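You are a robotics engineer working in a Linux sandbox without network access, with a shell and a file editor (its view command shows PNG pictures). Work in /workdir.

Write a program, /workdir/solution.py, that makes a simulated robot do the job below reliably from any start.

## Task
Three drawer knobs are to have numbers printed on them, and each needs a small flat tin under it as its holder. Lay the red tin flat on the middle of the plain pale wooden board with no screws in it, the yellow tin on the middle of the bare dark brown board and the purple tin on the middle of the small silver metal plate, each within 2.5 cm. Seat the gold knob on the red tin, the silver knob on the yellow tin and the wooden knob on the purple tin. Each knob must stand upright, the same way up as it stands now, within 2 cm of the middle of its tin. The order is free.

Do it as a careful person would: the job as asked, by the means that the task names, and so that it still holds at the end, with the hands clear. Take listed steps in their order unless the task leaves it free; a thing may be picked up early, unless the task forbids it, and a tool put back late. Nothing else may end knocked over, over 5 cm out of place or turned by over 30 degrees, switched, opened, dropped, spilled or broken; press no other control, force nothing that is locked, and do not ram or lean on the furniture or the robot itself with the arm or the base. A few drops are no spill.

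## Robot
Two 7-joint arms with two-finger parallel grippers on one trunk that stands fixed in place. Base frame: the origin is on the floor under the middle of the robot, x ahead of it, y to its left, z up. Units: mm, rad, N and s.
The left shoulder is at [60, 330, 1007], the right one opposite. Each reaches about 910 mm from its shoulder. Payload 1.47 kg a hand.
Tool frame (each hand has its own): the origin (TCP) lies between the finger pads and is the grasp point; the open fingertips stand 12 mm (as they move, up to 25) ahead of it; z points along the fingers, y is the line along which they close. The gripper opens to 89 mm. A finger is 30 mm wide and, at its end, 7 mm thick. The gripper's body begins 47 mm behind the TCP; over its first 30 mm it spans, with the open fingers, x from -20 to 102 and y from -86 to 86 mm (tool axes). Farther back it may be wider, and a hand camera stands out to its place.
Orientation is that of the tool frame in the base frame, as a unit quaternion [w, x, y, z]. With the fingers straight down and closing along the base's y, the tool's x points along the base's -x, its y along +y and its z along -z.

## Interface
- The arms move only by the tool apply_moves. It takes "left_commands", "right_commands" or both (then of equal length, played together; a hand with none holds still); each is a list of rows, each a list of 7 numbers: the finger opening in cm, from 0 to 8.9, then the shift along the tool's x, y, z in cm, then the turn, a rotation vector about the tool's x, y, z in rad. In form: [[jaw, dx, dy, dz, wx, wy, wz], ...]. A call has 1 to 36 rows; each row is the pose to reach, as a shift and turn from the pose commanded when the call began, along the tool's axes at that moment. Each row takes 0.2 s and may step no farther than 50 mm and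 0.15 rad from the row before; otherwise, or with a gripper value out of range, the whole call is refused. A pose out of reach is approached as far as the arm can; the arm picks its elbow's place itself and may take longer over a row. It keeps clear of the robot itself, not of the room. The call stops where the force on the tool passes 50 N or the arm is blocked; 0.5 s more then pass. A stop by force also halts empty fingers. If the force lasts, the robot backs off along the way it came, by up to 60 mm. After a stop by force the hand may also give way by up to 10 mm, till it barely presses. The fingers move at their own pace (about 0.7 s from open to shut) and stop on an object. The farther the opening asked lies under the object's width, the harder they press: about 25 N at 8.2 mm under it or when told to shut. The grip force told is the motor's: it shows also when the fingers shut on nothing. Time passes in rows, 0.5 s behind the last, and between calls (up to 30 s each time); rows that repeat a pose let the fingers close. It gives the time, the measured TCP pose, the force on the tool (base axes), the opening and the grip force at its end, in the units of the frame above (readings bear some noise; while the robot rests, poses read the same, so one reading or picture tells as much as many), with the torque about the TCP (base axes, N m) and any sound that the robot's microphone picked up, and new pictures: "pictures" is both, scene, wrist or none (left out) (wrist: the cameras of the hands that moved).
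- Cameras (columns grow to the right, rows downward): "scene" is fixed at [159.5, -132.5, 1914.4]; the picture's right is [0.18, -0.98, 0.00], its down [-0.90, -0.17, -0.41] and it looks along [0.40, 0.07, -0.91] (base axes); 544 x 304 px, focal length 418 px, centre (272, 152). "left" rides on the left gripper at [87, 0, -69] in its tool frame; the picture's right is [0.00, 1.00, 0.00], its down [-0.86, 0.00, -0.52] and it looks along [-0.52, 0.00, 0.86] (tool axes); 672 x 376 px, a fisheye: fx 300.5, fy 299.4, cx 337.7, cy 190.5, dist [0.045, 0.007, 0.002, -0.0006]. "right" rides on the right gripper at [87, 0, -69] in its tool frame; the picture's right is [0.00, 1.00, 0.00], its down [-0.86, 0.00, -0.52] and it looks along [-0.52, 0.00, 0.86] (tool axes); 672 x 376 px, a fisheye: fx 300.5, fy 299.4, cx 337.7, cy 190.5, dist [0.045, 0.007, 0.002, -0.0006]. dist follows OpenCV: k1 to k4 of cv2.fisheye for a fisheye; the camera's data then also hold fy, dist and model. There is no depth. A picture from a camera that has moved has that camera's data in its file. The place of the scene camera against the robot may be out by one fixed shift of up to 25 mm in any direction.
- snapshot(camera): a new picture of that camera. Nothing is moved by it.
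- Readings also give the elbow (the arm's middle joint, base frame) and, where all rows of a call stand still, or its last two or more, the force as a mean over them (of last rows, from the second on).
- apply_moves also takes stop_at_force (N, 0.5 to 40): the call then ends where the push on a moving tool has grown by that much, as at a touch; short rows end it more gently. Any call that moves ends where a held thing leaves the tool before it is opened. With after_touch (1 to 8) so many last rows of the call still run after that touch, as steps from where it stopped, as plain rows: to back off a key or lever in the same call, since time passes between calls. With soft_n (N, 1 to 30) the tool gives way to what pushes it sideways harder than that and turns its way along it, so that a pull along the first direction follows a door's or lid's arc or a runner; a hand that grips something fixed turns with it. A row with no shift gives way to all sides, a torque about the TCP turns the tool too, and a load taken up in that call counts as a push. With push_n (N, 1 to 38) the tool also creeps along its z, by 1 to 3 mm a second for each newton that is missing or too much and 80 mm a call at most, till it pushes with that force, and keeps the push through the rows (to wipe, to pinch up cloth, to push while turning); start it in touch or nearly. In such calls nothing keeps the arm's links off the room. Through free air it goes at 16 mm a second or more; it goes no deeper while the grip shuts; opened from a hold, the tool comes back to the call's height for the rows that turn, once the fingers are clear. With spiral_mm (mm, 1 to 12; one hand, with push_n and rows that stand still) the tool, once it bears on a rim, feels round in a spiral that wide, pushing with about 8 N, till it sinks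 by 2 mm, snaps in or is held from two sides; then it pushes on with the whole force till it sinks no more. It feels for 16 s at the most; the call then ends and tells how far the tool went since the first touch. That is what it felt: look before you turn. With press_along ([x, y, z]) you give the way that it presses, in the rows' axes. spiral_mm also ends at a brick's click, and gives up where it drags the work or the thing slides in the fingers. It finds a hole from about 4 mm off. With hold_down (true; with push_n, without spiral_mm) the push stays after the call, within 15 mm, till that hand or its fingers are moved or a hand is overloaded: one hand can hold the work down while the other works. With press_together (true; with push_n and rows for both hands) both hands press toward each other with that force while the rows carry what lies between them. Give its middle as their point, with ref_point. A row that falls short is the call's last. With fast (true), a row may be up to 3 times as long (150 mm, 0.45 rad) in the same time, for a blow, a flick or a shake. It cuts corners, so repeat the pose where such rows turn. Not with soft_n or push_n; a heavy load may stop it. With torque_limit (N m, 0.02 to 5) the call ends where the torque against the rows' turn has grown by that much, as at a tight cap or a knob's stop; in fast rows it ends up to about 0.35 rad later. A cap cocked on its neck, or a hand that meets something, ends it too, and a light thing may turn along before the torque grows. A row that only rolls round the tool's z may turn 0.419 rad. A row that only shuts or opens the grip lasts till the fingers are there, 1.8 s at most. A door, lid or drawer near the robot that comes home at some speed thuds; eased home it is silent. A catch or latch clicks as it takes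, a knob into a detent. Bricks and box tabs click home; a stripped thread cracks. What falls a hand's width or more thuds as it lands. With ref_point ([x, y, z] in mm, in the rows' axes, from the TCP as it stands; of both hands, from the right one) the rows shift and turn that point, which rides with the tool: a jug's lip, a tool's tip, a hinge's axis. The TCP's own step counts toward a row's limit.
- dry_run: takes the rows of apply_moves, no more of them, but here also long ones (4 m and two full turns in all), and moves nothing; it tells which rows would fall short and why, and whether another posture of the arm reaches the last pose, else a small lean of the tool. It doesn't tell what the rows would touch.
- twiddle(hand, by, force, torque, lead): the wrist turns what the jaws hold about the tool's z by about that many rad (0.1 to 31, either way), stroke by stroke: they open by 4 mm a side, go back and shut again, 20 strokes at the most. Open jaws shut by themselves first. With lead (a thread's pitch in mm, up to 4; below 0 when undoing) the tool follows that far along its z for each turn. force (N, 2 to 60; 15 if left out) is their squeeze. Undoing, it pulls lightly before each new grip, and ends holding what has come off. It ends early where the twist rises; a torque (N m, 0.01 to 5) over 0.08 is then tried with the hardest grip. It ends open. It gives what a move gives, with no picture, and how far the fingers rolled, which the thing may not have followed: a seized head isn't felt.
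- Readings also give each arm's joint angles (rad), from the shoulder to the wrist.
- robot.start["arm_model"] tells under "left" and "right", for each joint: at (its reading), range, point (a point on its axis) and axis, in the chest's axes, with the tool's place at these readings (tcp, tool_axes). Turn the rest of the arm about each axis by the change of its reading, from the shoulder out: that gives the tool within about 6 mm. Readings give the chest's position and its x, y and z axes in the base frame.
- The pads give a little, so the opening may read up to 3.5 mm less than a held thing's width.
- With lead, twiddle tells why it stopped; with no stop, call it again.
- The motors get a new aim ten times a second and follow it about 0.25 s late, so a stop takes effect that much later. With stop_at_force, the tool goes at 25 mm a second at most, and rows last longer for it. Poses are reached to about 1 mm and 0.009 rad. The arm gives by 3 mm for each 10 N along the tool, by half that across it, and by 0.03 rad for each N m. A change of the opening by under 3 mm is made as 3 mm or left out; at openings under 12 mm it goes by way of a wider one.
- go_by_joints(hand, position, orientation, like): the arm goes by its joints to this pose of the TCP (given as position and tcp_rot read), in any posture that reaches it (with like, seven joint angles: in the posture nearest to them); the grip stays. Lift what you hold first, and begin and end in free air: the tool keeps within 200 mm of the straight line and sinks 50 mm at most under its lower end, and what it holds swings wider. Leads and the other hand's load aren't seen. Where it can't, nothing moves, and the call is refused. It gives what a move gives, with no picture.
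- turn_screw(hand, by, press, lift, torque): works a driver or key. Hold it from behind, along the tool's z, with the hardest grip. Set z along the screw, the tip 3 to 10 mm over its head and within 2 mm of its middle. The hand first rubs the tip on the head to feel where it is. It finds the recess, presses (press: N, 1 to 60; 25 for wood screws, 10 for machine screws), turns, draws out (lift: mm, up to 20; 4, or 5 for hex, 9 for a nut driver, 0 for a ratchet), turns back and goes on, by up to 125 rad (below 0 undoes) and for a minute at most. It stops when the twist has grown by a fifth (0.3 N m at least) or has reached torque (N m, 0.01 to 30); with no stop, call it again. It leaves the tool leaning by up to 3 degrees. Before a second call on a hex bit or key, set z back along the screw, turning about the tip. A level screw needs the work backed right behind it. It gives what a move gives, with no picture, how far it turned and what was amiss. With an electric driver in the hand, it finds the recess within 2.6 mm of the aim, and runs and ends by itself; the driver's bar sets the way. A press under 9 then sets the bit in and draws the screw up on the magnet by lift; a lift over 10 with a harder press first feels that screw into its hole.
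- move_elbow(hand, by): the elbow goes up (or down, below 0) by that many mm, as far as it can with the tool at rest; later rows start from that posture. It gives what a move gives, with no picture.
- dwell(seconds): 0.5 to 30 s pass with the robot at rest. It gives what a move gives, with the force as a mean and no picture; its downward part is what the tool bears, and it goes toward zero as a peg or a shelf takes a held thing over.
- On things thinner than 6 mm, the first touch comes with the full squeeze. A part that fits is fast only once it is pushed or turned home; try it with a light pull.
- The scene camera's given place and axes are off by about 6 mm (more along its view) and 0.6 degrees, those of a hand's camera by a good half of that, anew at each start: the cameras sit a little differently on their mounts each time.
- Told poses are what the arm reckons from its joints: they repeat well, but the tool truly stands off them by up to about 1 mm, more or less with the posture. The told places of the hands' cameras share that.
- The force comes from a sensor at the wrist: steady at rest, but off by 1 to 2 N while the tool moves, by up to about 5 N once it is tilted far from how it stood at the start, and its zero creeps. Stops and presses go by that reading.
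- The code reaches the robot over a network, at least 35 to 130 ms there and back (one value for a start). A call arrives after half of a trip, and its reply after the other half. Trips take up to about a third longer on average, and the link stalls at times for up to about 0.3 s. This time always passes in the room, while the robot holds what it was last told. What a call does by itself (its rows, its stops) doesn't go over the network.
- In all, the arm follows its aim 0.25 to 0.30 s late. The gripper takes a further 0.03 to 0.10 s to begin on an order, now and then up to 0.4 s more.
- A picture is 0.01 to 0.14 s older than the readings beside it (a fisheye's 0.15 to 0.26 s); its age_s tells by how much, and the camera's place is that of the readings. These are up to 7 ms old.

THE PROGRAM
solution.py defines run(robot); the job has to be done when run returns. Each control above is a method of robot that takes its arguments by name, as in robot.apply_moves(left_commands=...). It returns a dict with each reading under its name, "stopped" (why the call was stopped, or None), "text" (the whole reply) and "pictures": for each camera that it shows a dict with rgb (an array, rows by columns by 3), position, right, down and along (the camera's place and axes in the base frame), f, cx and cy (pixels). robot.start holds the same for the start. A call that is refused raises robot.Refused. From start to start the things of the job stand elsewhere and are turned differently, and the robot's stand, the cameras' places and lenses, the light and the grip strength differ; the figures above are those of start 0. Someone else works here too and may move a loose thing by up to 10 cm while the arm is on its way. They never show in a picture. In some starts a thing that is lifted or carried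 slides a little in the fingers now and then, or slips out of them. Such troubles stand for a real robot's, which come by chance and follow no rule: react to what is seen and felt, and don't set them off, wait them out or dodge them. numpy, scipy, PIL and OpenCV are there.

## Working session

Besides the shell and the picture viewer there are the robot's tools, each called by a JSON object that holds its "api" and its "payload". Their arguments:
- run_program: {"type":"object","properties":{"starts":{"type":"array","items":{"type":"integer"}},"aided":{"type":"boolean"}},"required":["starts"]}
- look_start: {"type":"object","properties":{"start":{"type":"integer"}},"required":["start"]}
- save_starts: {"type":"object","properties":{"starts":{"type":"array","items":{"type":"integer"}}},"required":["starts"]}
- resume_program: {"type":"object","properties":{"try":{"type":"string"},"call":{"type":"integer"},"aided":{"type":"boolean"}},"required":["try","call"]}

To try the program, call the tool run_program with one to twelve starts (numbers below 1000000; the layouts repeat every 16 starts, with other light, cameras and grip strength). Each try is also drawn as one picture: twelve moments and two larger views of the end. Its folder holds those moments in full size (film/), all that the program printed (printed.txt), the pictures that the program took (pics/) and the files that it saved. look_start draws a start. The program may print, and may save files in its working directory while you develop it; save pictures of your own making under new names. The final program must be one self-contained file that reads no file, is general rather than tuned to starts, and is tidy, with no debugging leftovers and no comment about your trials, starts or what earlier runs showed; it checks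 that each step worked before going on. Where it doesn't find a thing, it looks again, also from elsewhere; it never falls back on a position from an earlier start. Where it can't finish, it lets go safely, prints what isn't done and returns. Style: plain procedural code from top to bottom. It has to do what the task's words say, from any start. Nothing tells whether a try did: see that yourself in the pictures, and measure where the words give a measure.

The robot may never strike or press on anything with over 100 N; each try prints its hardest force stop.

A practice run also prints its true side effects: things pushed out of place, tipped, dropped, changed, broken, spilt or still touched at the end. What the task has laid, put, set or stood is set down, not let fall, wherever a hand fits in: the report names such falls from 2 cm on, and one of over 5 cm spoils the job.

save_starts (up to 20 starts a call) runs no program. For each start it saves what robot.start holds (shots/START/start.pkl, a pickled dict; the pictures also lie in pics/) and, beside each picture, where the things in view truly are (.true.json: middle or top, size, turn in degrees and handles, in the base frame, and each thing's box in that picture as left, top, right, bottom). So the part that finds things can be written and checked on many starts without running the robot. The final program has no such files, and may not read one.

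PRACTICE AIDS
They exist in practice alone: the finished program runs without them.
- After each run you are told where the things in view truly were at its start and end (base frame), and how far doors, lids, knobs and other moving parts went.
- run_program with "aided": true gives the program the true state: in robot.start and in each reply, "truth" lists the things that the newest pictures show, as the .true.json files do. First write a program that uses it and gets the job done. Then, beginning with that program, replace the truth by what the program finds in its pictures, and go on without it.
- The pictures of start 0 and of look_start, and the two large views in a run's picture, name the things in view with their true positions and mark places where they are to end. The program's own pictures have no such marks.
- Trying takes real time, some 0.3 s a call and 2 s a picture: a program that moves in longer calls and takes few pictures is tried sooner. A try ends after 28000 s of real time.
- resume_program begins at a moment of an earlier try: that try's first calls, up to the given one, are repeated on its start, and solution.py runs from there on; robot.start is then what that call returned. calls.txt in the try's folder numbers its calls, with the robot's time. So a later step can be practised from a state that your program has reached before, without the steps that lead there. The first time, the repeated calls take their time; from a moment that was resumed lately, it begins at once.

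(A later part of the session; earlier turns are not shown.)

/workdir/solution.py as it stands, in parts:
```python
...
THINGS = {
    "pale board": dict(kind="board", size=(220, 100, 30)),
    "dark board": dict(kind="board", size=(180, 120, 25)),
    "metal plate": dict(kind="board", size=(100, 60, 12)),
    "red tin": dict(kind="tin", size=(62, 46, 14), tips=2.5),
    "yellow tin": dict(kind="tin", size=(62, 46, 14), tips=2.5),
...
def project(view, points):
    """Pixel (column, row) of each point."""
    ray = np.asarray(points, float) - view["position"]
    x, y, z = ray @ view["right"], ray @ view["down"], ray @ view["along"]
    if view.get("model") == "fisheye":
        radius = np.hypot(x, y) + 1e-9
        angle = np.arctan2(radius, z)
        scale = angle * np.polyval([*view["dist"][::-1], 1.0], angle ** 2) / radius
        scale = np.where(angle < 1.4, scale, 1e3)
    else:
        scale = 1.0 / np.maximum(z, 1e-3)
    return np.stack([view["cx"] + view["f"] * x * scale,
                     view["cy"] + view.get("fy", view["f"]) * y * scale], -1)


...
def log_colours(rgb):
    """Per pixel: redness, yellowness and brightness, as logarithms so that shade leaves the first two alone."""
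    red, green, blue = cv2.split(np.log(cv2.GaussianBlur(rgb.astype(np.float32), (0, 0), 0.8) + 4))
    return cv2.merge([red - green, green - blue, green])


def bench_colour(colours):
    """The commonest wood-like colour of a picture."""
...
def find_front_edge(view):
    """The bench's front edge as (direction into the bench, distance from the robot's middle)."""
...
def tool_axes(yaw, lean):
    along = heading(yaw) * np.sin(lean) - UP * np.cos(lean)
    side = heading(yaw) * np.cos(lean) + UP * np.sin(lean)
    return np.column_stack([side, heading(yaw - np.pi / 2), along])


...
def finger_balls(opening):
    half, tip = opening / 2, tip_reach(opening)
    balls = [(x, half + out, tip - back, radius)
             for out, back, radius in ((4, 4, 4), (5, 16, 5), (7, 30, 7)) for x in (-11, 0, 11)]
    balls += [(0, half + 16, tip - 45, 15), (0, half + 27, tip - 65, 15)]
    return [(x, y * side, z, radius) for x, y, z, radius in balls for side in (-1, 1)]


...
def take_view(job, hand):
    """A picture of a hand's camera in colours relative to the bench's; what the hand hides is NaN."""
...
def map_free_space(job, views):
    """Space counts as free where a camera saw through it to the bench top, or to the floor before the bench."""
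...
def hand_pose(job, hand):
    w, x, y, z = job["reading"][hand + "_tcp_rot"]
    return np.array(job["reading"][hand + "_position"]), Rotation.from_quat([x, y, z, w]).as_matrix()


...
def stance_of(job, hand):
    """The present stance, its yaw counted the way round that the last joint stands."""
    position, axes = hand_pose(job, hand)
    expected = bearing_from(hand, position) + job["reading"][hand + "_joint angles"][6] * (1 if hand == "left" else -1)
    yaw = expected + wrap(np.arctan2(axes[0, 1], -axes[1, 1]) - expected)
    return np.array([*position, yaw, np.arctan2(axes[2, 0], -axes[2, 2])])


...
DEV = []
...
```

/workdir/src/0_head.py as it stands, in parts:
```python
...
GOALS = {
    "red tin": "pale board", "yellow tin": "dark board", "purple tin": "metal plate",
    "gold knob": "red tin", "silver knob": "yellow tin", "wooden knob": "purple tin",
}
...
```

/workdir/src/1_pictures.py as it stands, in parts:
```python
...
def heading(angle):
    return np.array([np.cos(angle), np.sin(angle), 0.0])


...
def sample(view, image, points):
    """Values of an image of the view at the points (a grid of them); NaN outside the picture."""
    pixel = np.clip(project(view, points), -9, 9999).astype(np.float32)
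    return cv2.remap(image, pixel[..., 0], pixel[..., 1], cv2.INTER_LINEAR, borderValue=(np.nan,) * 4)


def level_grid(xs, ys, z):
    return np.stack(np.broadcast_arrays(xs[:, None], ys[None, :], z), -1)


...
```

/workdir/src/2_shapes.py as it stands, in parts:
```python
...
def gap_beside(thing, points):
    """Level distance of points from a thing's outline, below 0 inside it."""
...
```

{"api": "run_program", "payload": {"starts": [0,2,6,8,11,21,23,30], "aided": true}}

```text
start 0: the program ran to its end; ended at 217 s after 118 calls; force stops 0; side effects: none; picture: runs/008_start0/film.png
truly, at the start (base frame, mm): seed tin middle [510.0, 80.0, 887.0], turned 0.0 degrees; trim board middle [643.0, 40.0, 895.0], turned 0.0 degrees; spare drawer knob middle [670.0, 134.0, 894.0], turned -10.0 degrees; seed tin middle [612.0, -248.0, 887.0], turned 89.0 degrees; walnut board middle [676.0, -434.0, 892.0], turned -114.0 degrees; spare drawer knob middle [677.0, -178.0, 894.0], turned -53.0 degrees; seed tin middle [636.0, 376.0, 887.0], turned 104.0 degrees; aluminum plate middle [609.0, 271.0, 886.0], turned 61.0 degrees; knob middle [543.0, 168.0, 893.0], turned 99.0 degrees; cordless drill chuck middle [768.0, -146.0, 1107.0], turned to 0.0 degrees (shut 0.0, open 360.0)
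truly, at the end (base frame, mm): seed tin middle [642.0, 40.0, 917.0], turned -101.0 degrees; trim board middle [643.0, 40.0, 895.0], turned 0.0 degrees; spare drawer knob middle [642.0, 40.0, 938.0], turned -63.0 degrees; seed tin middle [677.0, -433.0, 912.0], turned 65.0 degrees; walnut board middle [676.0, -434.0, 892.0], turned -114.0 degrees; spare drawer knob middle [678.0, -433.0, 933.0], turned -61.0 degrees; seed tin middle [610.0, 271.0, 899.0], turned 84.0 degrees; aluminum plate middle [609.0, 271.0, 886.0], turned 61.0 degrees; knob middle [610.0, 271.0, 919.0], turned 112.0 degrees; deck screw middle [600.0, -670.0, 981.0], slid to 0.0 (shut 0.0, open 27.0)
truly, parts that move: cordless drill chuck turns from 0 (shut) to 360 (open) degrees: 0 at the start, 0 to 0 on the way, 0 at the end; deck screw slides from 0 (shut) to 27 (open) mm: 0 at the start, 0 to 0 on the way, 0 at the end; cordless drill direction switch turns from -28 (shut) to 28 (open) degrees: -28 at the start, -28 to -28 on the way, -28 at the end; cordless drill trigger slides from 0 (shut) to 8 (open) mm: -0 at the start, -0 to -0 on the way, -0 at the end; counter cupboard door turns from 0 (shut) to 105 (open) degrees: 0 at the start, 0 to 0 on the way, 0 at the end

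start 2: the program ran to its end; ended at 200 s after 114 calls; force stops 0; side effects: none; picture: runs/008_start2/film.png
truly, at the start (base frame, mm): seed tin middle [468.0, 104.0, 887.0], turned 141.0 degrees; trim board middle [593.0, -10.0, 895.0], turned 0.0 degrees; spare drawer knob middle [480.0, -90.0, 894.0], turned 0.0 degrees; seed tin middle [458.0, -302.0, 887.0], turned 152.0 degrees; walnut board middle [605.0, -281.0, 892.0], turned -58.0 degrees; spare drawer knob middle [544.0, -120.0, 894.0], turned 21.0 degrees; seed tin middle [522.0, 275.0, 887.0], turned 91.0 degrees; aluminum plate middle [600.0, 170.0, 886.0], turned 0.0 degrees; knob middle [643.0, 102.0, 893.0], turned 165.0 degrees; cordless drill chuck middle [718.0, -196.0, 1107.0], turned to 0.0 degrees (shut 0.0, open 360.0); wood block middle [725.0, 150.0, 925.0], turned -85.0 degrees; paper towel roll middle [760.0, -85.0, 1015.0], turned 0.0 degrees; wipes tub cap middle [780.0, 50.0, 1103.0], turned -80.0 degrees
truly, at the end (base frame, mm): seed tin middle [594.0, -10.0, 917.0], turned 120.0 degrees; trim board middle [593.0, -9.0, 895.0], turned 0.0 degrees; spare drawer knob middle [594.0, -10.0, 938.0], turned -44.0 degrees; seed tin middle [606.0, -281.0, 912.0], turned 50.0 degrees; walnut board middle [605.0, -281.0, 892.0], turned -58.0 degrees; spare drawer knob middle [608.0, -281.0, 933.0], turned -57.0 degrees; seed tin middle [601.0, 170.0, 899.0], turned 43.0 degrees; aluminum plate middle [600.0, 170.0, 886.0], turned 0.0 degrees; knob middle [601.0, 170.0, 919.0], turned -100.0 degrees; cordless drill chuck middle [722.0, -250.0, 1107.0], turned to -20.4 degrees (shut 0.0, open 360.0); deck screw middle [550.0, -720.0, 981.0], slid to 0.0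 (shut 0.0, open 27.0)
truly, parts that move: cordless drill chuck turns from 0 (shut) to 360 (open) degrees: 0 at the start, -20.4 to 4.6 on the way, -20.4 at the end; deck screw slides from 0 (shut) to 27 (open) mm: 0 at the start, 0 to 0 on the way, 0 at the end; cordless drill direction switch turns from -28 (shut) to 28 (open) degrees: -28 at the start, -28 to -28 on the way, -28 at the end; cordless drill trigger slides from 0 (shut) to 8 (open) mm: -0 at the start, -0 to -0 on the way, -0 at the end

start 6: the program ran to its end; ended at 216 s after 117 calls; force stops 0; side effects: none; picture: runs/008_start6/film.png
truly, at the start (base frame, mm): seed tin middle [510.0, 30.0, 887.0], turned 0.0 degrees; trim board middle [643.0, -10.0, 895.0], turned 0.0 degrees; spare drawer knob middle [529.0, -116.0, 894.0], turned 58.0 degrees; seed tin middle [512.0, -293.0, 887.0], turned 87.0 degrees; walnut board middle [633.0, -421.0, 892.0], turned 22.0 degrees; spare drawer knob middle [646.0, -167.0, 894.0], turned 1.0 degrees; seed tin middle [691.0, 430.0, 887.0], turned -80.0 degrees; aluminum plate middle [730.0, 284.0, 886.0], turned 143.0 degrees; knob middle [613.0, 97.0, 893.0], turned 164.0 degrees; cordless drill chuck middle [768.0, -196.0, 1107.0], turned to 0.0 degrees (shut 0.0, open 360.0)
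truly, at the end (base frame, mm): seed tin middle [643.0, -10.0, 917.0], turned 14.0 degrees; trim board middle [643.0, -10.0, 895.0], turned 0.0 degrees; spare drawer knob middle [643.0, -10.0, 938.0], turned 85.0 degrees; seed tin middle [632.0, -421.0, 912.0], turned 81.0 degrees; walnut board middle [633.0, -421.0, 892.0], turned 22.0 degrees; spare drawer knob middle [632.0, -421.0, 933.0], turned -8.0 degrees; seed tin middle [731.0, 283.0, 899.0], turned -20.0 degrees; aluminum plate middle [730.0, 284.0, 886.0], turned 143.0 degrees; knob middle [731.0, 282.0, 919.0], turned -73.0 degrees
truly, parts that move: cordless drill chuck turns from 0 (shut) to 360 (open) degrees: 0 at the start, 0 to 0 on the way, 0 at the end; cordless drill direction switch turns from -28 (shut) to 28 (open) degrees: -28 at the start, -28 to -28 on the way, -28 at the end; deck screw slides from 0 (shut) to 27 (open) mm: 0 at the start, 0 to 0 on the way, 0 at the end; cordless drill trigger slides from 0 (shut) to 8 (open) mm: -0 at the start, -0 to -0 on the way, -0 at the end; lawn mower safety bail turns from 0 (shut) to 28 (open) degrees: -0 at the start, -0 to -0 on the way, -0 at the end

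start 8: the program ran to its end; ended at 223 s after 116 calls; force stops 0; side effects: none; picture: runs/008_start8/film.png
truly, at the start (base frame, mm): seed tin middle [560.0, -20.0, 887.0], turned 0.0 degrees; trim board middle [693.0, -60.0, 895.0], turned 0.0 degrees; spare drawer knob middle [667.0, -191.0, 894.0], turned 121.0 degrees; seed tin middle [576.0, -438.0, 887.0], turned 127.0 degrees; walnut board middle [708.0, -421.0, 892.0], turned -104.0 degrees; spare drawer knob middle [722.0, -251.0, 894.0], turned 163.0 degrees; seed tin middle [727.0, 231.0, 887.0], turned 7.0 degrees; aluminum plate middle [613.0, 264.0, 886.0], turned -114.0 degrees; knob middle [644.0, 47.0, 893.0], turned -153.0 degrees; cordless drill chuck middle [818.0, -246.0, 1107.0], turned to 0.0 degrees (shut 0.0, open 360.0)
truly, at the end (base frame, mm): seed tin middle [694.0, -60.0, 917.0], turned 38.0 degrees; trim board middle [693.0, -60.0, 895.0], turned 0.0 degrees; spare drawer knob middle [693.0, -59.0, 938.0], turned 161.0 degrees; seed tin middle [708.0, -420.0, 912.0], turned 67.0 degrees; walnut board middle [708.0, -421.0, 892.0], turned -104.0 degrees; spare drawer knob middle [709.0, -420.0, 933.0], turned -156.0 degrees; seed tin middle [613.0, 262.0, 899.0], turned -67.0 degrees; aluminum plate middle [613.0, 264.0, 886.0], turned -114.0 degrees; knob middle [614.0, 261.0, 919.0], turned 136.0 degrees
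truly, parts that move: cordless drill chuck turns from 0 (shut) to 360 (open) degrees: 0 at the start, 0 to 0 on the way, 0 at the end; cordless drill direction switch turns from -28 (shut) to 28 (open) degrees: -28 at the start, -28 to -28 on the way, -28 at the end; cordless drill trigger slides from 0 (shut) to 8 (open) mm: -0 at the start, -0 to -0 on the way, -0 at the end

start 11: the program ran to its end; ended at 195 s after 114 calls; force stops 0; side effects: drill was pushed out of place; picture: runs/008_start11/film.png
truly, at the start (base frame, mm): seed tin middle [375.0, 346.0, 887.0], turned 45.0 degrees; trim board middle [533.0, 370.0, 895.0], turned 143.0 degrees; spare drawer knob middle [479.0, 242.0, 894.0], turned 48.0 degrees; seed tin middle [653.0, 78.0, 887.0], turned 172.0 degrees; walnut board middle [744.0, 212.0, 892.0], turned -47.0 degrees; spare drawer knob middle [637.0, 165.0, 894.0], turned -178.0 degrees; seed tin middle [342.0, 668.0, 887.0], turned -48.0 degrees; aluminum plate middle [404.0, 525.0, 886.0], turned 7.0 degrees; knob middle [349.0, 433.0, 893.0], turned 80.0 degrees; wipes tub cap middle [587.0, 587.0, 1103.0], turned -35.0 degrees; wood block middle [477.0, 619.0, 925.0], turned -40.0 degrees; wipes tub middle [587.0, 587.0, 975.0], turned -35.0 degrees; paper towel roll middle [668.0, 477.0, 1015.0], turned 45.0 degrees; spackle box middle [467.0, 749.0, 935.0], turned -35.0 degrees; thinner bottle cap middle [615.0, 764.0, 1064.0], turned -45.0 degrees; cordless drill chuck middle [717.0, 369.0, 1107.0], turned to 0.0 degrees (shut 0.0, open 360.0)
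truly, at the end (base frame, mm): seed tin middle [533.0, 370.0, 917.0], turned 110.0 degrees; trim board middle [533.0, 370.0, 895.0], turned 143.0 degrees; spare drawer knob middle [533.0, 370.0, 938.0], turned 79.0 degrees; seed tin middle [745.0, 212.0, 912.0], turned 155.0 degrees; walnut board middle [744.0, 212.0, 892.0], turned -47.0 degrees; spare drawer knob middle [745.0, 212.0, 933.0], turned 157.0 degrees; seed tin middle [405.0, 526.0, 899.0], turned 180.0 degrees; aluminum plate middle [404.0, 525.0, 886.0], turned 7.0 degrees; knob middle [405.0, 527.0, 919.0], turned 14.0 degrees; wipes tub cap middle [587.0, 587.0, 1103.0], turned -35.0 degrees; cordless drill chuck middle [679.0, 452.0, 1107.0], turned to -1.7 degrees (shut 0.0, open 360.0); wipes tub middle [587.0, 587.0, 975.0], turned -35.0 degrees; wood block middle [472.0, 632.0, 925.0], turned -50.0 degrees; paper towel roll middle [678.0, 511.0, 1024.0], turned 44.0 degrees; cordless drill trigger middle [757.0, 434.0, 1056.0], slid to -0.0 (shut 0.0, open 8.0)
truly, parts that move: cordless drill chuck turns from 0 (shut) to 360 (open) degrees: 0 at the start, -1.7 to 0 on the way, -1.7 at the end; cordless drill direction switch turns from -28 (shut) to 28 (open) degrees: -28 at the start, -28 to -28 on the way, -28 at the end; cordless drill trigger slides from 0 (shut) to 8 (open) mm: -0 at the start, -0 to -0 on the way, -0 at the end; counter cupboard door turns from 0 (shut) to 105 (open) degrees: 0 at the start, 0 to 0 on the way, 0 at the end

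start 21: the program ran to its end; ended at 209 s after 116 calls; force stops 0; side effects: none; picture: runs/008_start21/film.png
truly, at the start (base frame, mm): seed tin middle [465.0, 105.0, 887.0], turned 76.0 degrees; trim board middle [593.0, -10.0, 895.0], turned 0.0 degrees; spare drawer knob middle [611.0, -101.0, 894.0], turned 114.0 degrees; seed tin middle [484.0, -413.0, 887.0], turned -75.0 degrees; walnut board middle [606.0, -429.0, 892.0], turned -82.0 degrees; spare drawer knob middle [451.0, -189.0, 894.0], turned -122.0 degrees; seed tin middle [669.0, 283.0, 887.0], turned -15.0 degrees; aluminum plate middle [600.0, 170.0, 886.0], turned 0.0 degrees; knob middle [576.0, 105.0, 893.0], turned 0.0 degrees; cordless drill chuck middle [718.0, -196.0, 1107.0], turned to 0.0 degrees (shut 0.0, open 360.0); wood block middle [725.0, 150.0, 925.0], turned -85.0 degrees; wipes tub cap middle [780.0, 50.0, 1103.0], turned -80.0 degrees
truly, at the end (base frame, mm): seed tin middle [593.0, -10.0, 917.0], turned 136.0 degrees; trim board middle [593.0, -10.0, 895.0], turned 0.0 degrees; spare drawer knob middle [593.0, -10.0, 938.0], turned -163.0 degrees; seed tin middle [607.0, -428.0, 912.0], turned -129.0 degrees; walnut board middle [606.0, -429.0, 892.0], turned -82.0 degrees; spare drawer knob middle [606.0, -429.0, 933.0], turned -177.0 degrees; seed tin middle [601.0, 170.0, 899.0], turned -77.0 degrees; aluminum plate middle [600.0, 170.0, 886.0], turned 0.0 degrees; knob middle [601.0, 170.0, 919.0], turned 111.0 degrees; cordless drill chuck middle [718.0, -196.0, 1107.0], turned to 0.0 degrees (shut 0.0, open 360.0); deck screw middle [550.0, -720.0, 981.0], slid to 0.0 (shut 0.0, open 27.0)
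truly, parts that move: cordless drill chuck turns from 0 (shut) to 360 (open) degrees: 0 at the start, 0 to 0 on the way, 0 at the end; deck screw slides from 0 (shut) to 27 (open) mm: 0 at the start, 0 to 0 on the way, 0 at the end; cordless drill trigger slides from 0 (shut) to 8 (open) mm: -0 at the start, -0 to -0 on the way, -0 at the end; cordless drill direction switch turns from -28 (shut) to 28 (open) degrees: -28 at the start, -28 to -28 on the way, -28 at the end

start 23: the program ran to its end; ended at 225 s after 118 calls; force stops 0; side effects: none; picture: runs/008_start23/film.png
truly, at the start (base frame, mm): seed tin middle [460.0, 30.0, 887.0], turned 0.0 degrees; trim board middle [593.0, -10.0, 895.0], turned 0.0 degrees; spare drawer knob middle [616.0, -119.0, 894.0], turned 9.0 degrees; seed tin middle [600.0, -371.0, 887.0], turned 138.0 degrees; walnut board middle [610.0, -260.0, 892.0], turned 0.0 degrees; spare drawer knob middle [457.0, -326.0, 894.0], turned 6.0 degrees; seed tin middle [602.0, 330.0, 887.0], turned 105.0 degrees; aluminum plate middle [557.0, 177.0, 886.0], turned 61.0 degrees; knob middle [589.0, 90.0, 893.0], turned -176.0 degrees; cordless drill chuck middle [718.0, -196.0, 1107.0], turned to 0.0 degrees (shut 0.0, open 360.0); wood block middle [725.0, 150.0, 925.0], turned -85.0 degrees; wipes tub cap middle [780.0, 50.0, 1103.0], turned -80.0 degrees; paper towel roll middle [760.0, -85.0, 1015.0], turned 0.0 degrees; cordless drill middle [808.0, -229.0, 1040.0], turned -110.0 degrees; wipes tub middle [780.0, 50.0, 975.0], turned -80.0 degrees
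truly, at the end (base frame, mm): seed tin middle [593.0, -10.0, 917.0], turned 77.0 degrees; trim board middle [593.0, -10.0, 895.0], turned 0.0 degrees; spare drawer knob middle [593.0, -10.0, 938.0], turned 109.0 degrees; seed tin middle [610.0, -260.0, 912.0], turned -8.0 degrees; walnut board middle [610.0, -260.0, 892.0], turned 0.0 degrees; spare drawer knob middle [610.0, -260.0, 933.0], turned -53.0 degrees; seed tin middle [558.0, 176.0, 899.0], turned -152.0 degrees; aluminum plate middle [557.0, 177.0, 886.0], turned 61.0 degrees; knob middle [558.0, 175.0, 919.0], turned -139.0 degrees; cordless drill chuck middle [727.0, -206.0, 1107.0], turned to 18.2 degrees (shut 0.0, open 360.0); deck screw middle [550.0, -720.0, 981.0], slid to 0.0 (shut 0.0, open 27.0)
truly, parts that move: cordless drill chuck turns from 0 (shut) to 360 (open) degrees: 0 at the start, 0 to 18.2 on the way, 18.2 at the end; deck screw slides from 0 (shut) to 27 (open) mm: 0 at the start, 0 to 0 on the way, 0 at the end; cordless drill direction switch turns from -28 (shut) to 28 (open) degrees: -28 at the start, -28 to -28 on the way, -28 at the end; cordless drill trigger slides from 0 (shut) to 8 (open) mm: -0 at the start, -0 to -0 on the way, -0 at the end

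start 30: the program ran to its end; ended at 217 s after 117 calls; force stops 0; side effects: none; picture: runs/008_start30/film.png
truly, at the start (base frame, mm): seed tin middle [510.0, 30.0, 887.0], turned 0.0 degrees; trim board middle [643.0, -10.0, 895.0], turned 0.0 degrees; spare drawer knob middle [581.0, 116.0, 894.0], turned -67.0 degrees; seed tin middle [602.0, -399.0, 887.0], turned 85.0 degrees; walnut board middle [666.0, -273.0, 892.0], turned -20.0 degrees; spare drawer knob middle [530.0, -200.0, 894.0], turned 0.0 degrees; seed tin middle [572.0, 323.0, 887.0], turned -73.0 degrees; aluminum plate middle [673.0, 195.0, 886.0], turned 15.0 degrees; knob middle [500.0, 169.0, 893.0], turned 15.0 degrees; cordless drill chuck middle [768.0, -196.0, 1107.0], turned to 0.0 degrees (shut 0.0, open 360.0); wood block middle [775.0, 150.0, 925.0], turned -85.0 degrees; wipes tub cap middle [830.0, 50.0, 1103.0], turned -80.0 degrees
truly, at the end (base frame, mm): seed tin middle [642.0, -11.0, 917.0], turned 29.0 degrees; trim board middle [643.0, -10.0, 895.0], turned 0.0 degrees; spare drawer knob middle [642.0, -11.0, 938.0], turned -45.0 degrees; seed tin middle [665.0, -274.0, 912.0], turned -11.0 degrees; walnut board middle [666.0, -273.0, 892.0], turned -20.0 degrees; spare drawer knob middle [666.0, -275.0, 933.0], turned 80.0 degrees; seed tin middle [673.0, 195.0, 899.0], turned -13.0 degrees; aluminum plate middle [673.0, 195.0, 886.0], turned 15.0 degrees; knob middle [673.0, 194.0, 919.0], turned 113.0 degrees
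truly, parts that move: cordless drill chuck turns from 0 (shut) to 360 (open) degrees: 0 at the start, -24.1 to 4.6 on the way, -24.1 at the end; cordless drill direction switch turns from -28 (shut) to 28 (open) degrees: -28 at the start, -28 to -28 on the way, -28 at the end; deck screw slides from 0 (shut) to 27 (open) mm: 0 at the start, 0 to 0 on the way, 0 at the end; cordless drill trigger slides from 0 (shut) to 8 (open) mm: -0 at the start, -0 to -0 on the way, -0 at the end
```

```bash
cd /workdir
for s in 2 11 23 30; do echo "== $s"; grep plan runs/008_start$s/log.txt | tr '\n' ';'; echo; done; grep -h -E "MOVED|FAILED|TILT" runs/008*/log.txt | cut -c1-200; grep -h "set " runs/008*/log.txt | awk '{print}' | grep -v -E "[ -][0-1]\.[0-9]? ?\] \[[^ ]*," | head -20; head -c 600 runs/008_start2/calls.txt; python3 - <<'E'
import pickle,numpy as np
for s in (2,11,23,30):
    D=pickle.load(open(f'/workdir/runs/008_start{s}/dev.pkl','rb')); last=None; out=[]
    for i,d in enumerate(D):
        c=[(tuple(t['centre']),t.get('now')) for t in d['truth'] if 'chuck' in t['name']]
        if c:
            if c!=last: out.append((i,d['tag'],round(d['reading']['time']),c[0]))
            else: out.append(i)
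            last=c
    print(s,out)
E
```

```text
== 2
plan red tin right [ 0.4  4.7 18.3];plan yellow tin right [ 0.5  6.7 19.7];plan purple tin right [ 0.5 10.9  0. ];plan gold knob right [ 0.3  2.6 29.3];plan silver knob right [ 0.5  3.7 23.1];plan wooden knob left [ 0.3 10.3  3.4];
== 11
plan red tin left [0.1 6.3 0.5];plan yellow tin left [ 0.1 18.9  0.5];plan purple tin left [ 0.4 22.1  3.2];plan gold knob left [0.1 2.1 0.5];plan silver knob left [0.3 2.1 1.1];plan wooden knob left [0.1 4.5 3. ];
== 23
plan red tin right [ 0.5  7.7 13.7];plan yellow tin right [ 0.4 23.6 14.6];plan purple tin left [ 0.3 18.2  2.1];plan gold knob right [ 0.5  4.  18.7];plan silver knob right [ 0.5  3.2 16.6];plan wooden knob left [0.4 3.  1.1];
== 30
plan red tin right [ 0.5  7.6 15.1];plan yellow tin right [ 0.4  4.7 17.3];plan purple tin left [ 0.1 13.6  7.2];plan gold knob left [ 0.3  2.1 25.6];plan silver knob right [ 0.4  2.1 24.6];plan wooden knob left [0.1 3.  7.4];
   set yellow tin [-25.  22.] [-0.1 -0.5  6.9] [-0.5, 0.3, 0.8]
   set silver knob [-98.  30.] [ 0.2  0.5 12.6] [0.3, 0.1, 0.4]
   set red tin [29. 30.] [0.3 0.3 2.9] [0.0, -0.4, 0.4]
   set yellow tin [-100.   22.] [-0.6 -0.2 15.3] [0.0, -0.4, -1.2]
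   set purple tin [78.  8.] [ 0.3 -0.   2.5] [-0.3, 0.2, 0.3]
   set gold knob [-0. 15.] [0.5 0.3 4.7] [0.3, 0.1, 0.1]
1 5.5 s apply_moves
2 8.5 s apply_moves
3 13.9 s apply_moves
4 17.1 s apply_moves
5 19.9 s apply_moves
6 19.9 s snapshot
7 22.4 s apply_moves
8 22.4 s snapshot
9 25.6 s apply_moves
10 28.8 s apply_moves
11 28.8 s snapshot
12 31.3 s apply_moves
13 31.3 s snapshot
14 36.6 s apply_moves
15 36.7 s snapshot
16 38.1 s apply_moves
17 40.2 s apply_moves
18 40.3 s snapshot
19 41.9 s apply_moves
20 43.2 s apply_moves
21 46.1 s apply_moves
22 46.1 s snapshot
23 48.3 s apply_moves
24 51.4 s apply_moves
25 52.8 s apply_moves
26 54.6 s apply_moves
27 56.0 s apply_moves
28 56.0 s snapshot
29 59.0 s apply_mov2 [(1, ('survey', None), 22, ((718.0, -196.0, 1107.0), 0.0)), 2, 3, 4, 5, 6, 7, 8, 9, 10, 11, 16, 17, 18, 19, 20, 21, (22, ('place', 'yellow tin'), 142, ((721.0, -201.0, 1110.0), 0.9)), (23, ('check', 'silver knob'), 152, ((725.0, -234.0, 1108.0), 3.8)), (30, ('survey', None), 195, ((722.0, -250.0, 1107.0), -20.4)), 31]
11 [(2, ('survey', None), 25, ((717.0, 369.0, 1107.0), 0.0)), 3, 4, 5, 6, 7, 8, 9, 10, 11, (15, ('check', 'purple tin'), 108, ((679.0, 452.0, 1107.0), -1.7)), 16, 17, 18, 19, 20, 21, 22, 23, 24, 25, 27, 29, 30, 31]
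23 [(1, ('survey', None), 22, ((718.0, -196.0, 1107.0), 0.0)), 2, 3, 4, 5, 6, 7, 8, 9, 10, (11, ('check', 'yellow tin'), 90, ((725.0, -215.0, 1111.0), 1.0)), (16, ('pick', 'gold knob'), 132, ((727.0, -206.0, 1107.0), 13.5)), 17, 18, 19, 20, 21, 22, (23, ('check', 'silver knob'), 178, ((727.0, -206.0, 1107.0), 18.2)), 29, 30, 31]
30 [(1, ('survey', None), 23, ((768.0, -196.0, 1107.0), 0.0)), 2, 3, 4, 5, 6, 7, 8, 9, (10, ('place', 'dark board'), 76, ((775.0, -195.0, 1111.0), 0.1)), (11, ('check', 'yellow tin'), 83, ((780.0, -236.0, 1113.0), -21.1)), (18, ('place', 'red tin'), 128, ((767.0, -245.0, 1107.0), -24.1)), 19, 20, 21, 22, 23, 30, 31]
```

```bash
cd /workdir; cat > dev.py <<'E'
import pickle,numpy as np,cv2,importlib,sys
import solution as S
def load(run): return pickle.load(open(f'/workdir/runs/{run}/dev.pkl','rb'))
class Fake:
    def __init__(s,d): s.d=d
    def snapshot(s,camera): return dict(pictures={camera:s.d['view']},truth=s.d['truth'])
def view_of(job,d):
    job['robot']=Fake(d); job['reading']=d['reading']; job['load']=d['load']
    v=S.take_view(job,d['hand']); S.DEV.clear(); return v
def new_job(run):
    v=None
    import json
    cam=json.load(open(f'/workdir/runs/{run}/pics/000_scene.json')); cam={k:(np.array(x) if isinstance(x,list) else x) for k,x in cam.items()}
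    cam['rgb']=cv2.imread(f'/workdir/runs/{run}/pics/000_scene.png')[:,:,::-1]
    c=S.log_colours(cam['rgb']); cam['colours']=c-S.bench_colour(c)
    job={'bench colour':{},'things':{n:dict(sp,at=None,yaw=0.) for n,sp in S.THINGS.items()},'load':None}
    job['inward'],job['edge']=S.find_front_edge(cam); job['scene']=cam
    return job
E
python3 - <<'E'
from dev import *
run='008_start2'
D=load(run); job=new_job(run); V=[view_of(job,d) for d in D[:4]]
job['things']=D[4]['things']; S.map_free_space(job,V)
ims=[]
for h in (50,100,150,200,230,260):
    sl=job['room'][30:95,30:150,h//10]
    im=cv2.resize(np.clip(sl*2+60,0,255).astype(np.uint8)*(sl>0),None,fx=4,fy=4,interpolation=cv2.INTER_NEAREST)[::-1,::-1].copy()
    im=cv2.cvtColor(im,cv2.COLOR_GRAY2BGR)
    f=lambda x,y:(int((600-y)*.4)-2,int((950-x)*.4)-2)
    cv2.circle(im,f(760,-85),22,(0,0,255)); cv2.circle(im,f(780,50),22,(0,0,255)); cv2.line(im,f(652,-172),f(850,-244),(0,255,0))
    for i in (10,22):
        d=D[i]; job['reading']=d['reading']; st=S.stance_of(job,d['hand'])
        for b in S.HAND_BALLS:
            c=st[:3]+S.tool_axes(*st[3:])@b[:3]; dz=abs(c[2]-880-h)
            if dz<b[3]: cv2.circle(im,f(*c[:2]),int(.4*np.sqrt(b[3]**2-dz**2)),(255,0,0) if i==10 else (0,200,255))
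        if h==50: print(np.round(st[:3]),np.degrees(st[3:]).round(),d['reading']['right_joint angles'])
    cv2.putText(im,str(h),(5,20),0,.6,(0,0,255)); ims.append(im)
top=np.vstack([np.hstack(ims[:3]),np.hstack(ims[3:])])
Sx=pickle.load(open('runs/004_start0/shots.pkl','rb')); o=[]
for c,p,r in Sx[:2]:
    job['reading']=r; pos,ax=S.hand_pose(job,'left'); im=cv2.resize(p['rgb'][:,:,::-1],None,fx=2,fy=2)
    for b in S.HAND_BALLS+S.finger_balls(89):
        c=pos+ax@b[:3]; px=S.project(p,c)*2; cv2.circle(im,tuple(px.astype(int)),int(2*300*b[3]/np.linalg.norm(c-p['position'])),(0,0,255))
    o.append(im[:580,200:920])
cv2.imwrite('v/a.png',np.vstack([top,np.hstack(o)]))
cv2.imwrite('v/b.png',np.vstack([np.hstack([v['rgb'][:,:,::-1] for v in V[:2]]),np.hstack([v['rgb'][:,:,::-1] for v in V[2:]])]))
E
```

```text
[ 555. -239.  967.] [-40.  30.] [-1.042, -0.26, 1.307, 2.248, -0.286, 0.679, 1.19]
[ 615. -219.  992.] [-99.  30.] [-0.075, 0.63, 0.723, 1.258, -0.792, 1.756, 2.36]
```

View /workdir/v/a.png

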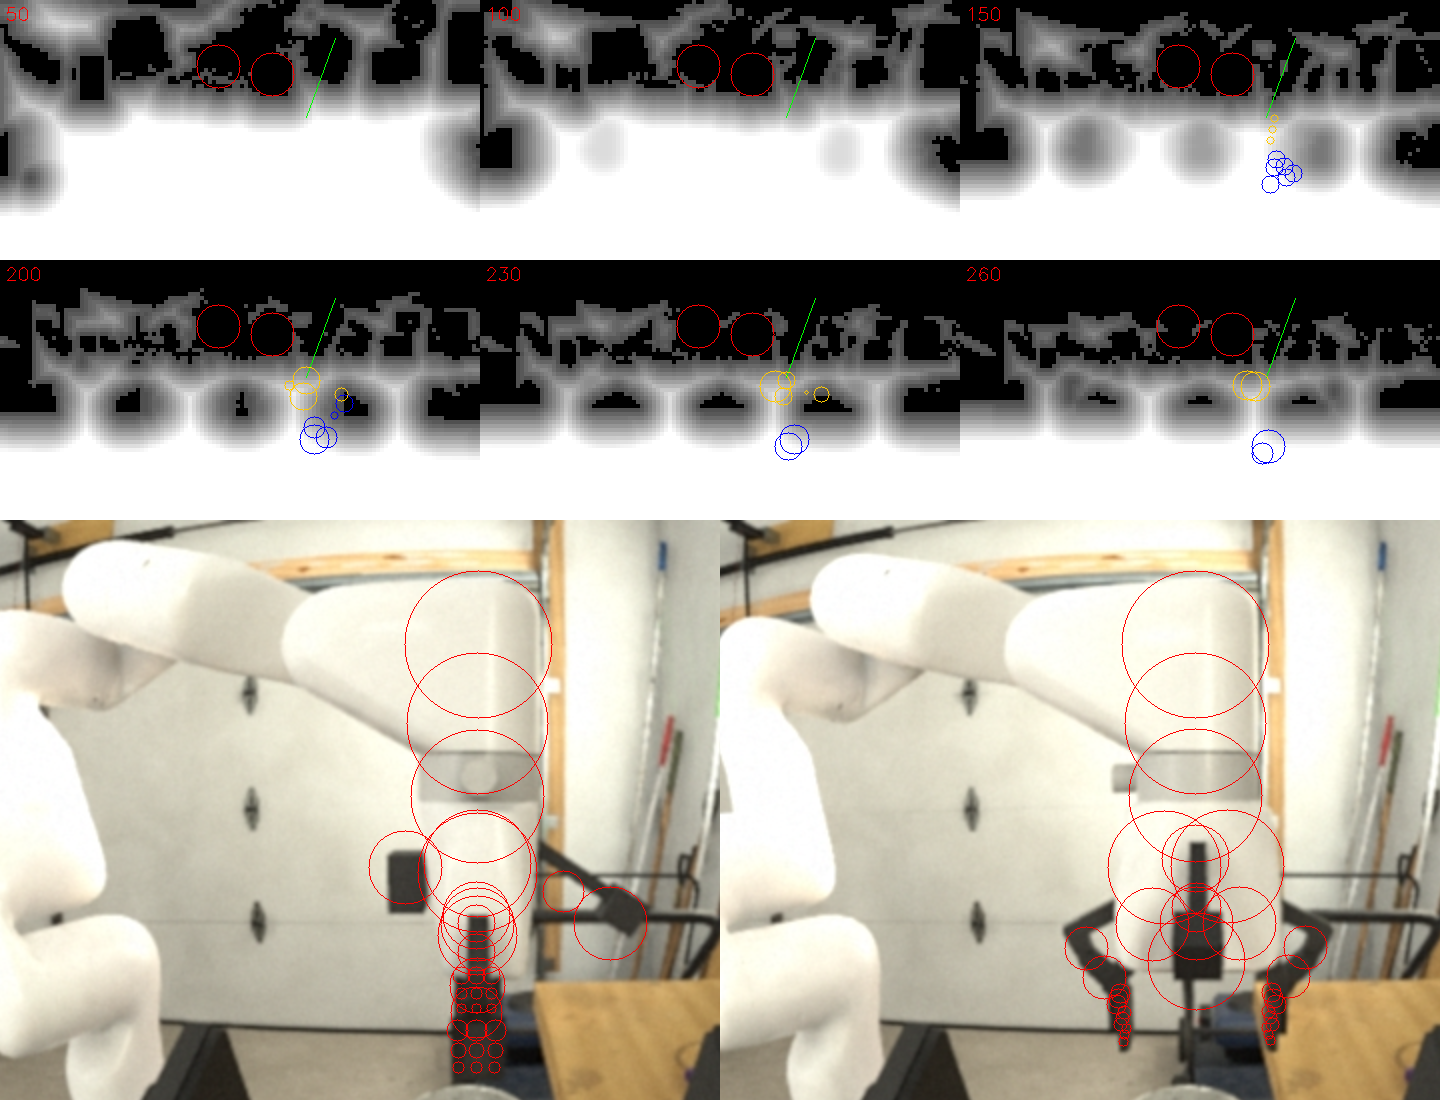

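View /workdir/v/b.png

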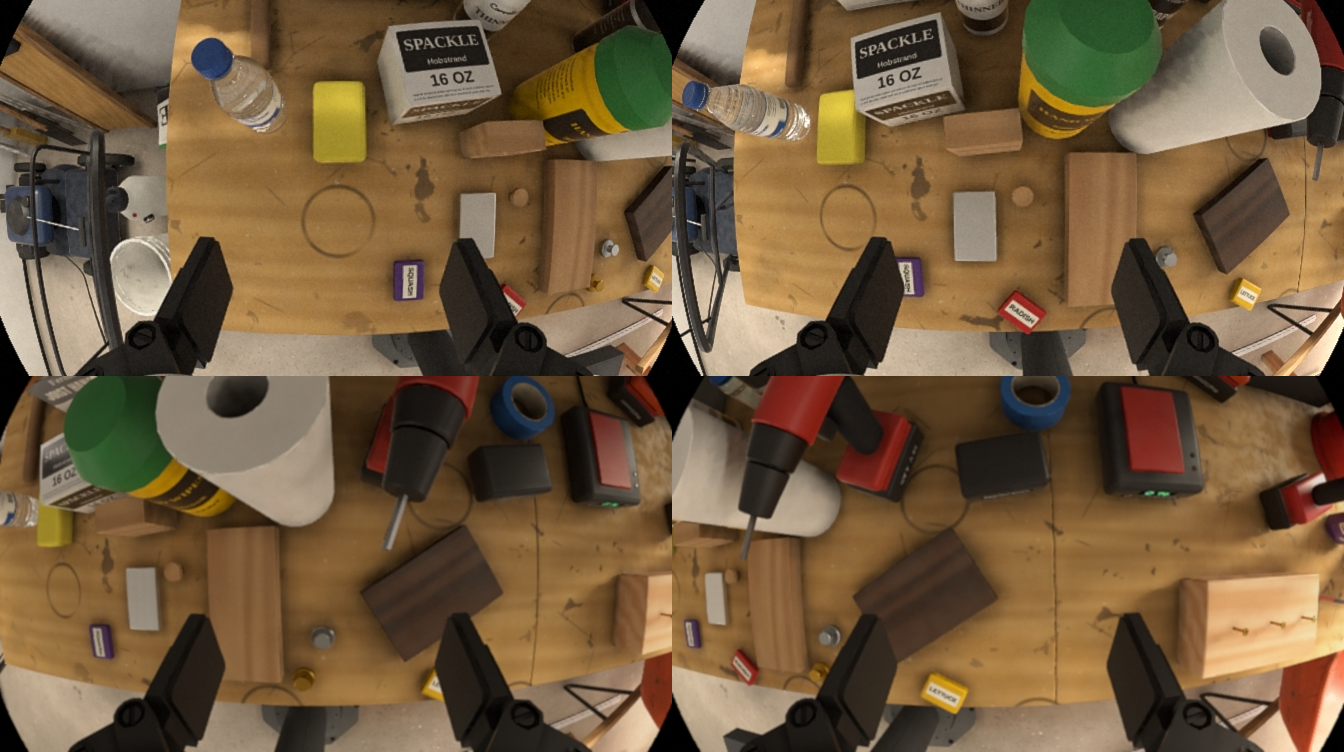

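```bash
cd /workdir
cat >> dev.py <<'E'
import glob,os,json
LABEL=lambda n:{"pale board":"trim board","dark board":"walnut board","metal plate":"aluminum plate","wooden knob":"knob"}.get(n,"seed tin" if "tin" in n else "spare drawer knob")
def true_of(d,n,guess=None):
    same=[t for t in d['truth'] if t['name']==LABEL(n)]
    g=guess if guess is not None else d['things'][n]['at']
    if d['load'] and d['load']['name']==n: g=np.array(d['reading'][d['hand']+'_position'])
    if not same: return None
    t=min(same,key=lambda t:np.linalg.norm(np.array(t['centre'][:2])-g[:2]))
    if np.linalg.norm(np.array(t['centre'][:2])-g[:2])>60: return None
    return dict(S.THINGS[n],at=np.array([*t['centre'][:2],t['foot_top_z'][0]]),yaw=np.radians(t['yaw']+(90 if 'tin' in n else 0)),tilt=t['tilt'])
RUNS=sorted(p.split('/')[-2] for p in glob.glob('/workdir/runs/*/dev.pkl'))
E
python3 - <<'E'
from dev import *
np.set_printoptions(precision=2,suppress=True,linewidth=200)
st={}
for run in RUNS:
    D=load(run); job=new_job(run); o=[]
    for i,d in enumerate(D):
        v=view_of(job,d)
        if d['load']:
            t=true_of(d,d['load']['name']); p,ax=S.hand_pose(job,d['hand'])
            exp=(p+d['load']['points']@ax.T); n=len(exp)//2; exp=exp[:n].mean(0)
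            if t and (np.linalg.norm(t['at']-exp)>3 or t['tilt']>2): o.append((d['load']['name'],(t['at']-exp).round(),t['tilt']))
        if i<4: d['things']=D[4]['things']
        rng=np.random.default_rng(0)
        for n in S.THINGS:
            if d['load'] and d['load']['name']==n: continue
            t=true_of(d,n)
            if t is None or any(n==S.GOALS.get(m) and d['things'][m]['at'][2]>885 for m in S.GOALS): continue
            if np.linalg.norm((t['at']-v['position'])[:2])>0.8*(v['position'][2]-880): continue
            L,W,H=t['size']; u=S.heading(t['yaw']); w=S.heading(t['yaw']+np.pi/2)
            def add(k,P):
                c=S.sample(v,v['colours'],P[None])[0]; c=c[~np.isnan(c[:,0])]
                if len(c)>20: st.setdefault(k,[]).append(np.median(c,0))
            a,b=rng.uniform(-1,1,(2,60,1))
            if t['kind']=='board': add(n,t['at']+u*a*L*.4+w*b*W*.4+S.UP*H)
            elif t['kind']=='tin': add(n,t['at']+u*a*25+w*np.sign(b)*17+S.UP*H); add('label',t['at']+u*a*20+w*b*9+S.UP*H)
            else:
                add(n,t['at']+u*a*5+w*b*5+S.UP*H)
                if 'wood' not in n: add(n+' rim',t['at']+(u*np.cos(a*3.14)+w*np.sin(a*3.14))*13.5+S.UP*10)
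            ring=t['at']+u*a*(L/2+30)+w*b*(W/2+30); add('around '+t['kind'],np.repeat(ring[S.gap_beside(t,ring)>12],2,0))
    print(run,o,job['bench colour'])
for k,c in sorted(st.items()):
    print('%-16s'%k,len(c),*np.percentile(c,[1,10,50,90,99],axis=0).T)
D=load('008_start2')
for i,px in ((2,(387,171)),(3,(72,182))):
    v=D[i]['view']; g=S.level_grid(np.arange(550.,750),np.arange(-300.,-100),1107.); e=np.linalg.norm(S.project(v,g)-px,axis=-1); print(g.reshape(-1,3)[e.argmin()])
E
```

```text
007_start9 [('red tin', array([-0.,  0., -8.]), 7)] {'left': array([0.28, 0.51, 4.65], dtype=float32), 'right': array([0.23, 0.47, 4.75], dtype=float32)}
008_start0 [('yellow tin', array([ 0.,  1., -4.]), 3)] {'left': array([0.25, 0.53, 4.75], dtype=float32), 'right': array([0.24, 0.52, 4.78], dtype=float32)}
008_start11 [] {'left': array([0.2 , 0.43, 4.89], dtype=float32)}
008_start2 [] {'left': array([0.3 , 0.55, 4.67], dtype=float32), 'right': array([0.31, 0.57, 4.58], dtype=float32)}
008_start21 [] {'left': array([0.22, 0.42, 4.76], dtype=float32), 'right': array([0.24, 0.41, 4.61], dtype=float32)}
008_start23 [] {'left': array([0.25, 0.44, 4.8 ], dtype=float32), 'right': array([0.27, 0.43, 4.83], dtype=float32)}
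008_start30 [] {'left': array([0.22, 0.42, 4.81], dtype=float32), 'right': array([0.29, 0.45, 4.73], dtype=float32)}
008_start6 [] {'left': array([0.18, 0.38, 4.79], dtype=float32), 'right': array([0.24, 0.38, 4.66], dtype=float32)}
008_start8 [] {'left': array([0.23, 0.44, 4.76], dtype=float32), 'right': array([0.23, 0.43, 4.8 ], dtype=float32)}
around board     108 [-0.02 -0.01  0.01  0.02  0.04] [-0.09 -0.03 -0.01  0.01  0.04] [-0.49 -0.28 -0.08  0.09  0.18]
around knob      291 [-0.08 -0.02  0.01  0.03  0.05] [-0.43 -0.27 -0.01  0.02  0.04] [-0.76 -0.39 -0.1   0.09  0.26]
around tin       178 [-0.14 -0.02 -0.    0.02  0.04] [-0.34 -0.27 -0.02  0.01  0.04] [-0.82 -0.56 -0.06  0.11  0.19]
dark board       32 [-0.05 -0.04 -0.02 -0.01 -0.  ] [-0.31 -0.31 -0.29 -0.28 -0.28] [-0.83 -0.68 -0.61 -0.49 -0.49]
gold knob        79 [-0.07 -0.    0.03  0.05  0.06] [0.08 0.49 0.58 0.65 0.75] [-0.66 -0.34 -0.09  0.22  0.6 ]
gold knob rim    85 [0.01 0.03 0.06 0.09 0.13] [0.18 0.43 0.58 0.69 0.75] [-0.71 -0.52 -0.29 -0.06  0.16]
label            166 [-0.22 -0.22 -0.21 -0.2  -0.19] [-0.4  -0.39 -0.37 -0.36 -0.35] [0.04 0.17 0.36 0.52 0.63]
metal plate      35 [-0.24 -0.24 -0.23 -0.22 -0.21] [-0.46 -0.44 -0.43 -0.41 -0.41] [0.08 0.19 0.3  0.43 0.6 ]
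pale board       32 [-0.    0.01  0.01  0.02  0.03] [-0.12 -0.11 -0.1  -0.08 -0.08] [-0.11 -0.06  0.    0.15  0.25]
purple tin       62 [0.   0.04 0.09 0.12 0.14] [-1.1  -1.07 -1.04 -0.9  -0.52] [-1.12 -0.92 -0.76 -0.58 -0.28]
red tin          56 [0.2  0.41 0.85 0.96 1.01] [-0.41 -0.4  -0.38 -0.36 -0.31] [-1.2  -1.06 -0.81 -0.47 -0.27]
silver knob      75 [-0.26 -0.26 -0.25 -0.24 -0.22] [-0.46 -0.45 -0.44 -0.43 -0.41] [-0.36 -0.15  0.13  0.43  0.62]
silver knob rim  77 [-0.25 -0.25 -0.24 -0.21 -0.16] [-0.45 -0.44 -0.42 -0.38 -0.32] [-0.4  -0.27 -0.06  0.12  0.37]
wooden knob      96 [-0.03 -0.02 -0.01  0.01  0.02] [-0.14 -0.14 -0.11 -0.09 -0.08] [-0.48 -0.13  0.03  0.16  0.27]
yellow tin       52 [-0.03 -0.03 -0.01  0.01  0.02] [0.45 0.59 0.89 1.05 1.11] [-0.06  0.05  0.28  0.41  0.48]
[ 665. -173. 1107.]
[ 662. -172. 1107.]
```

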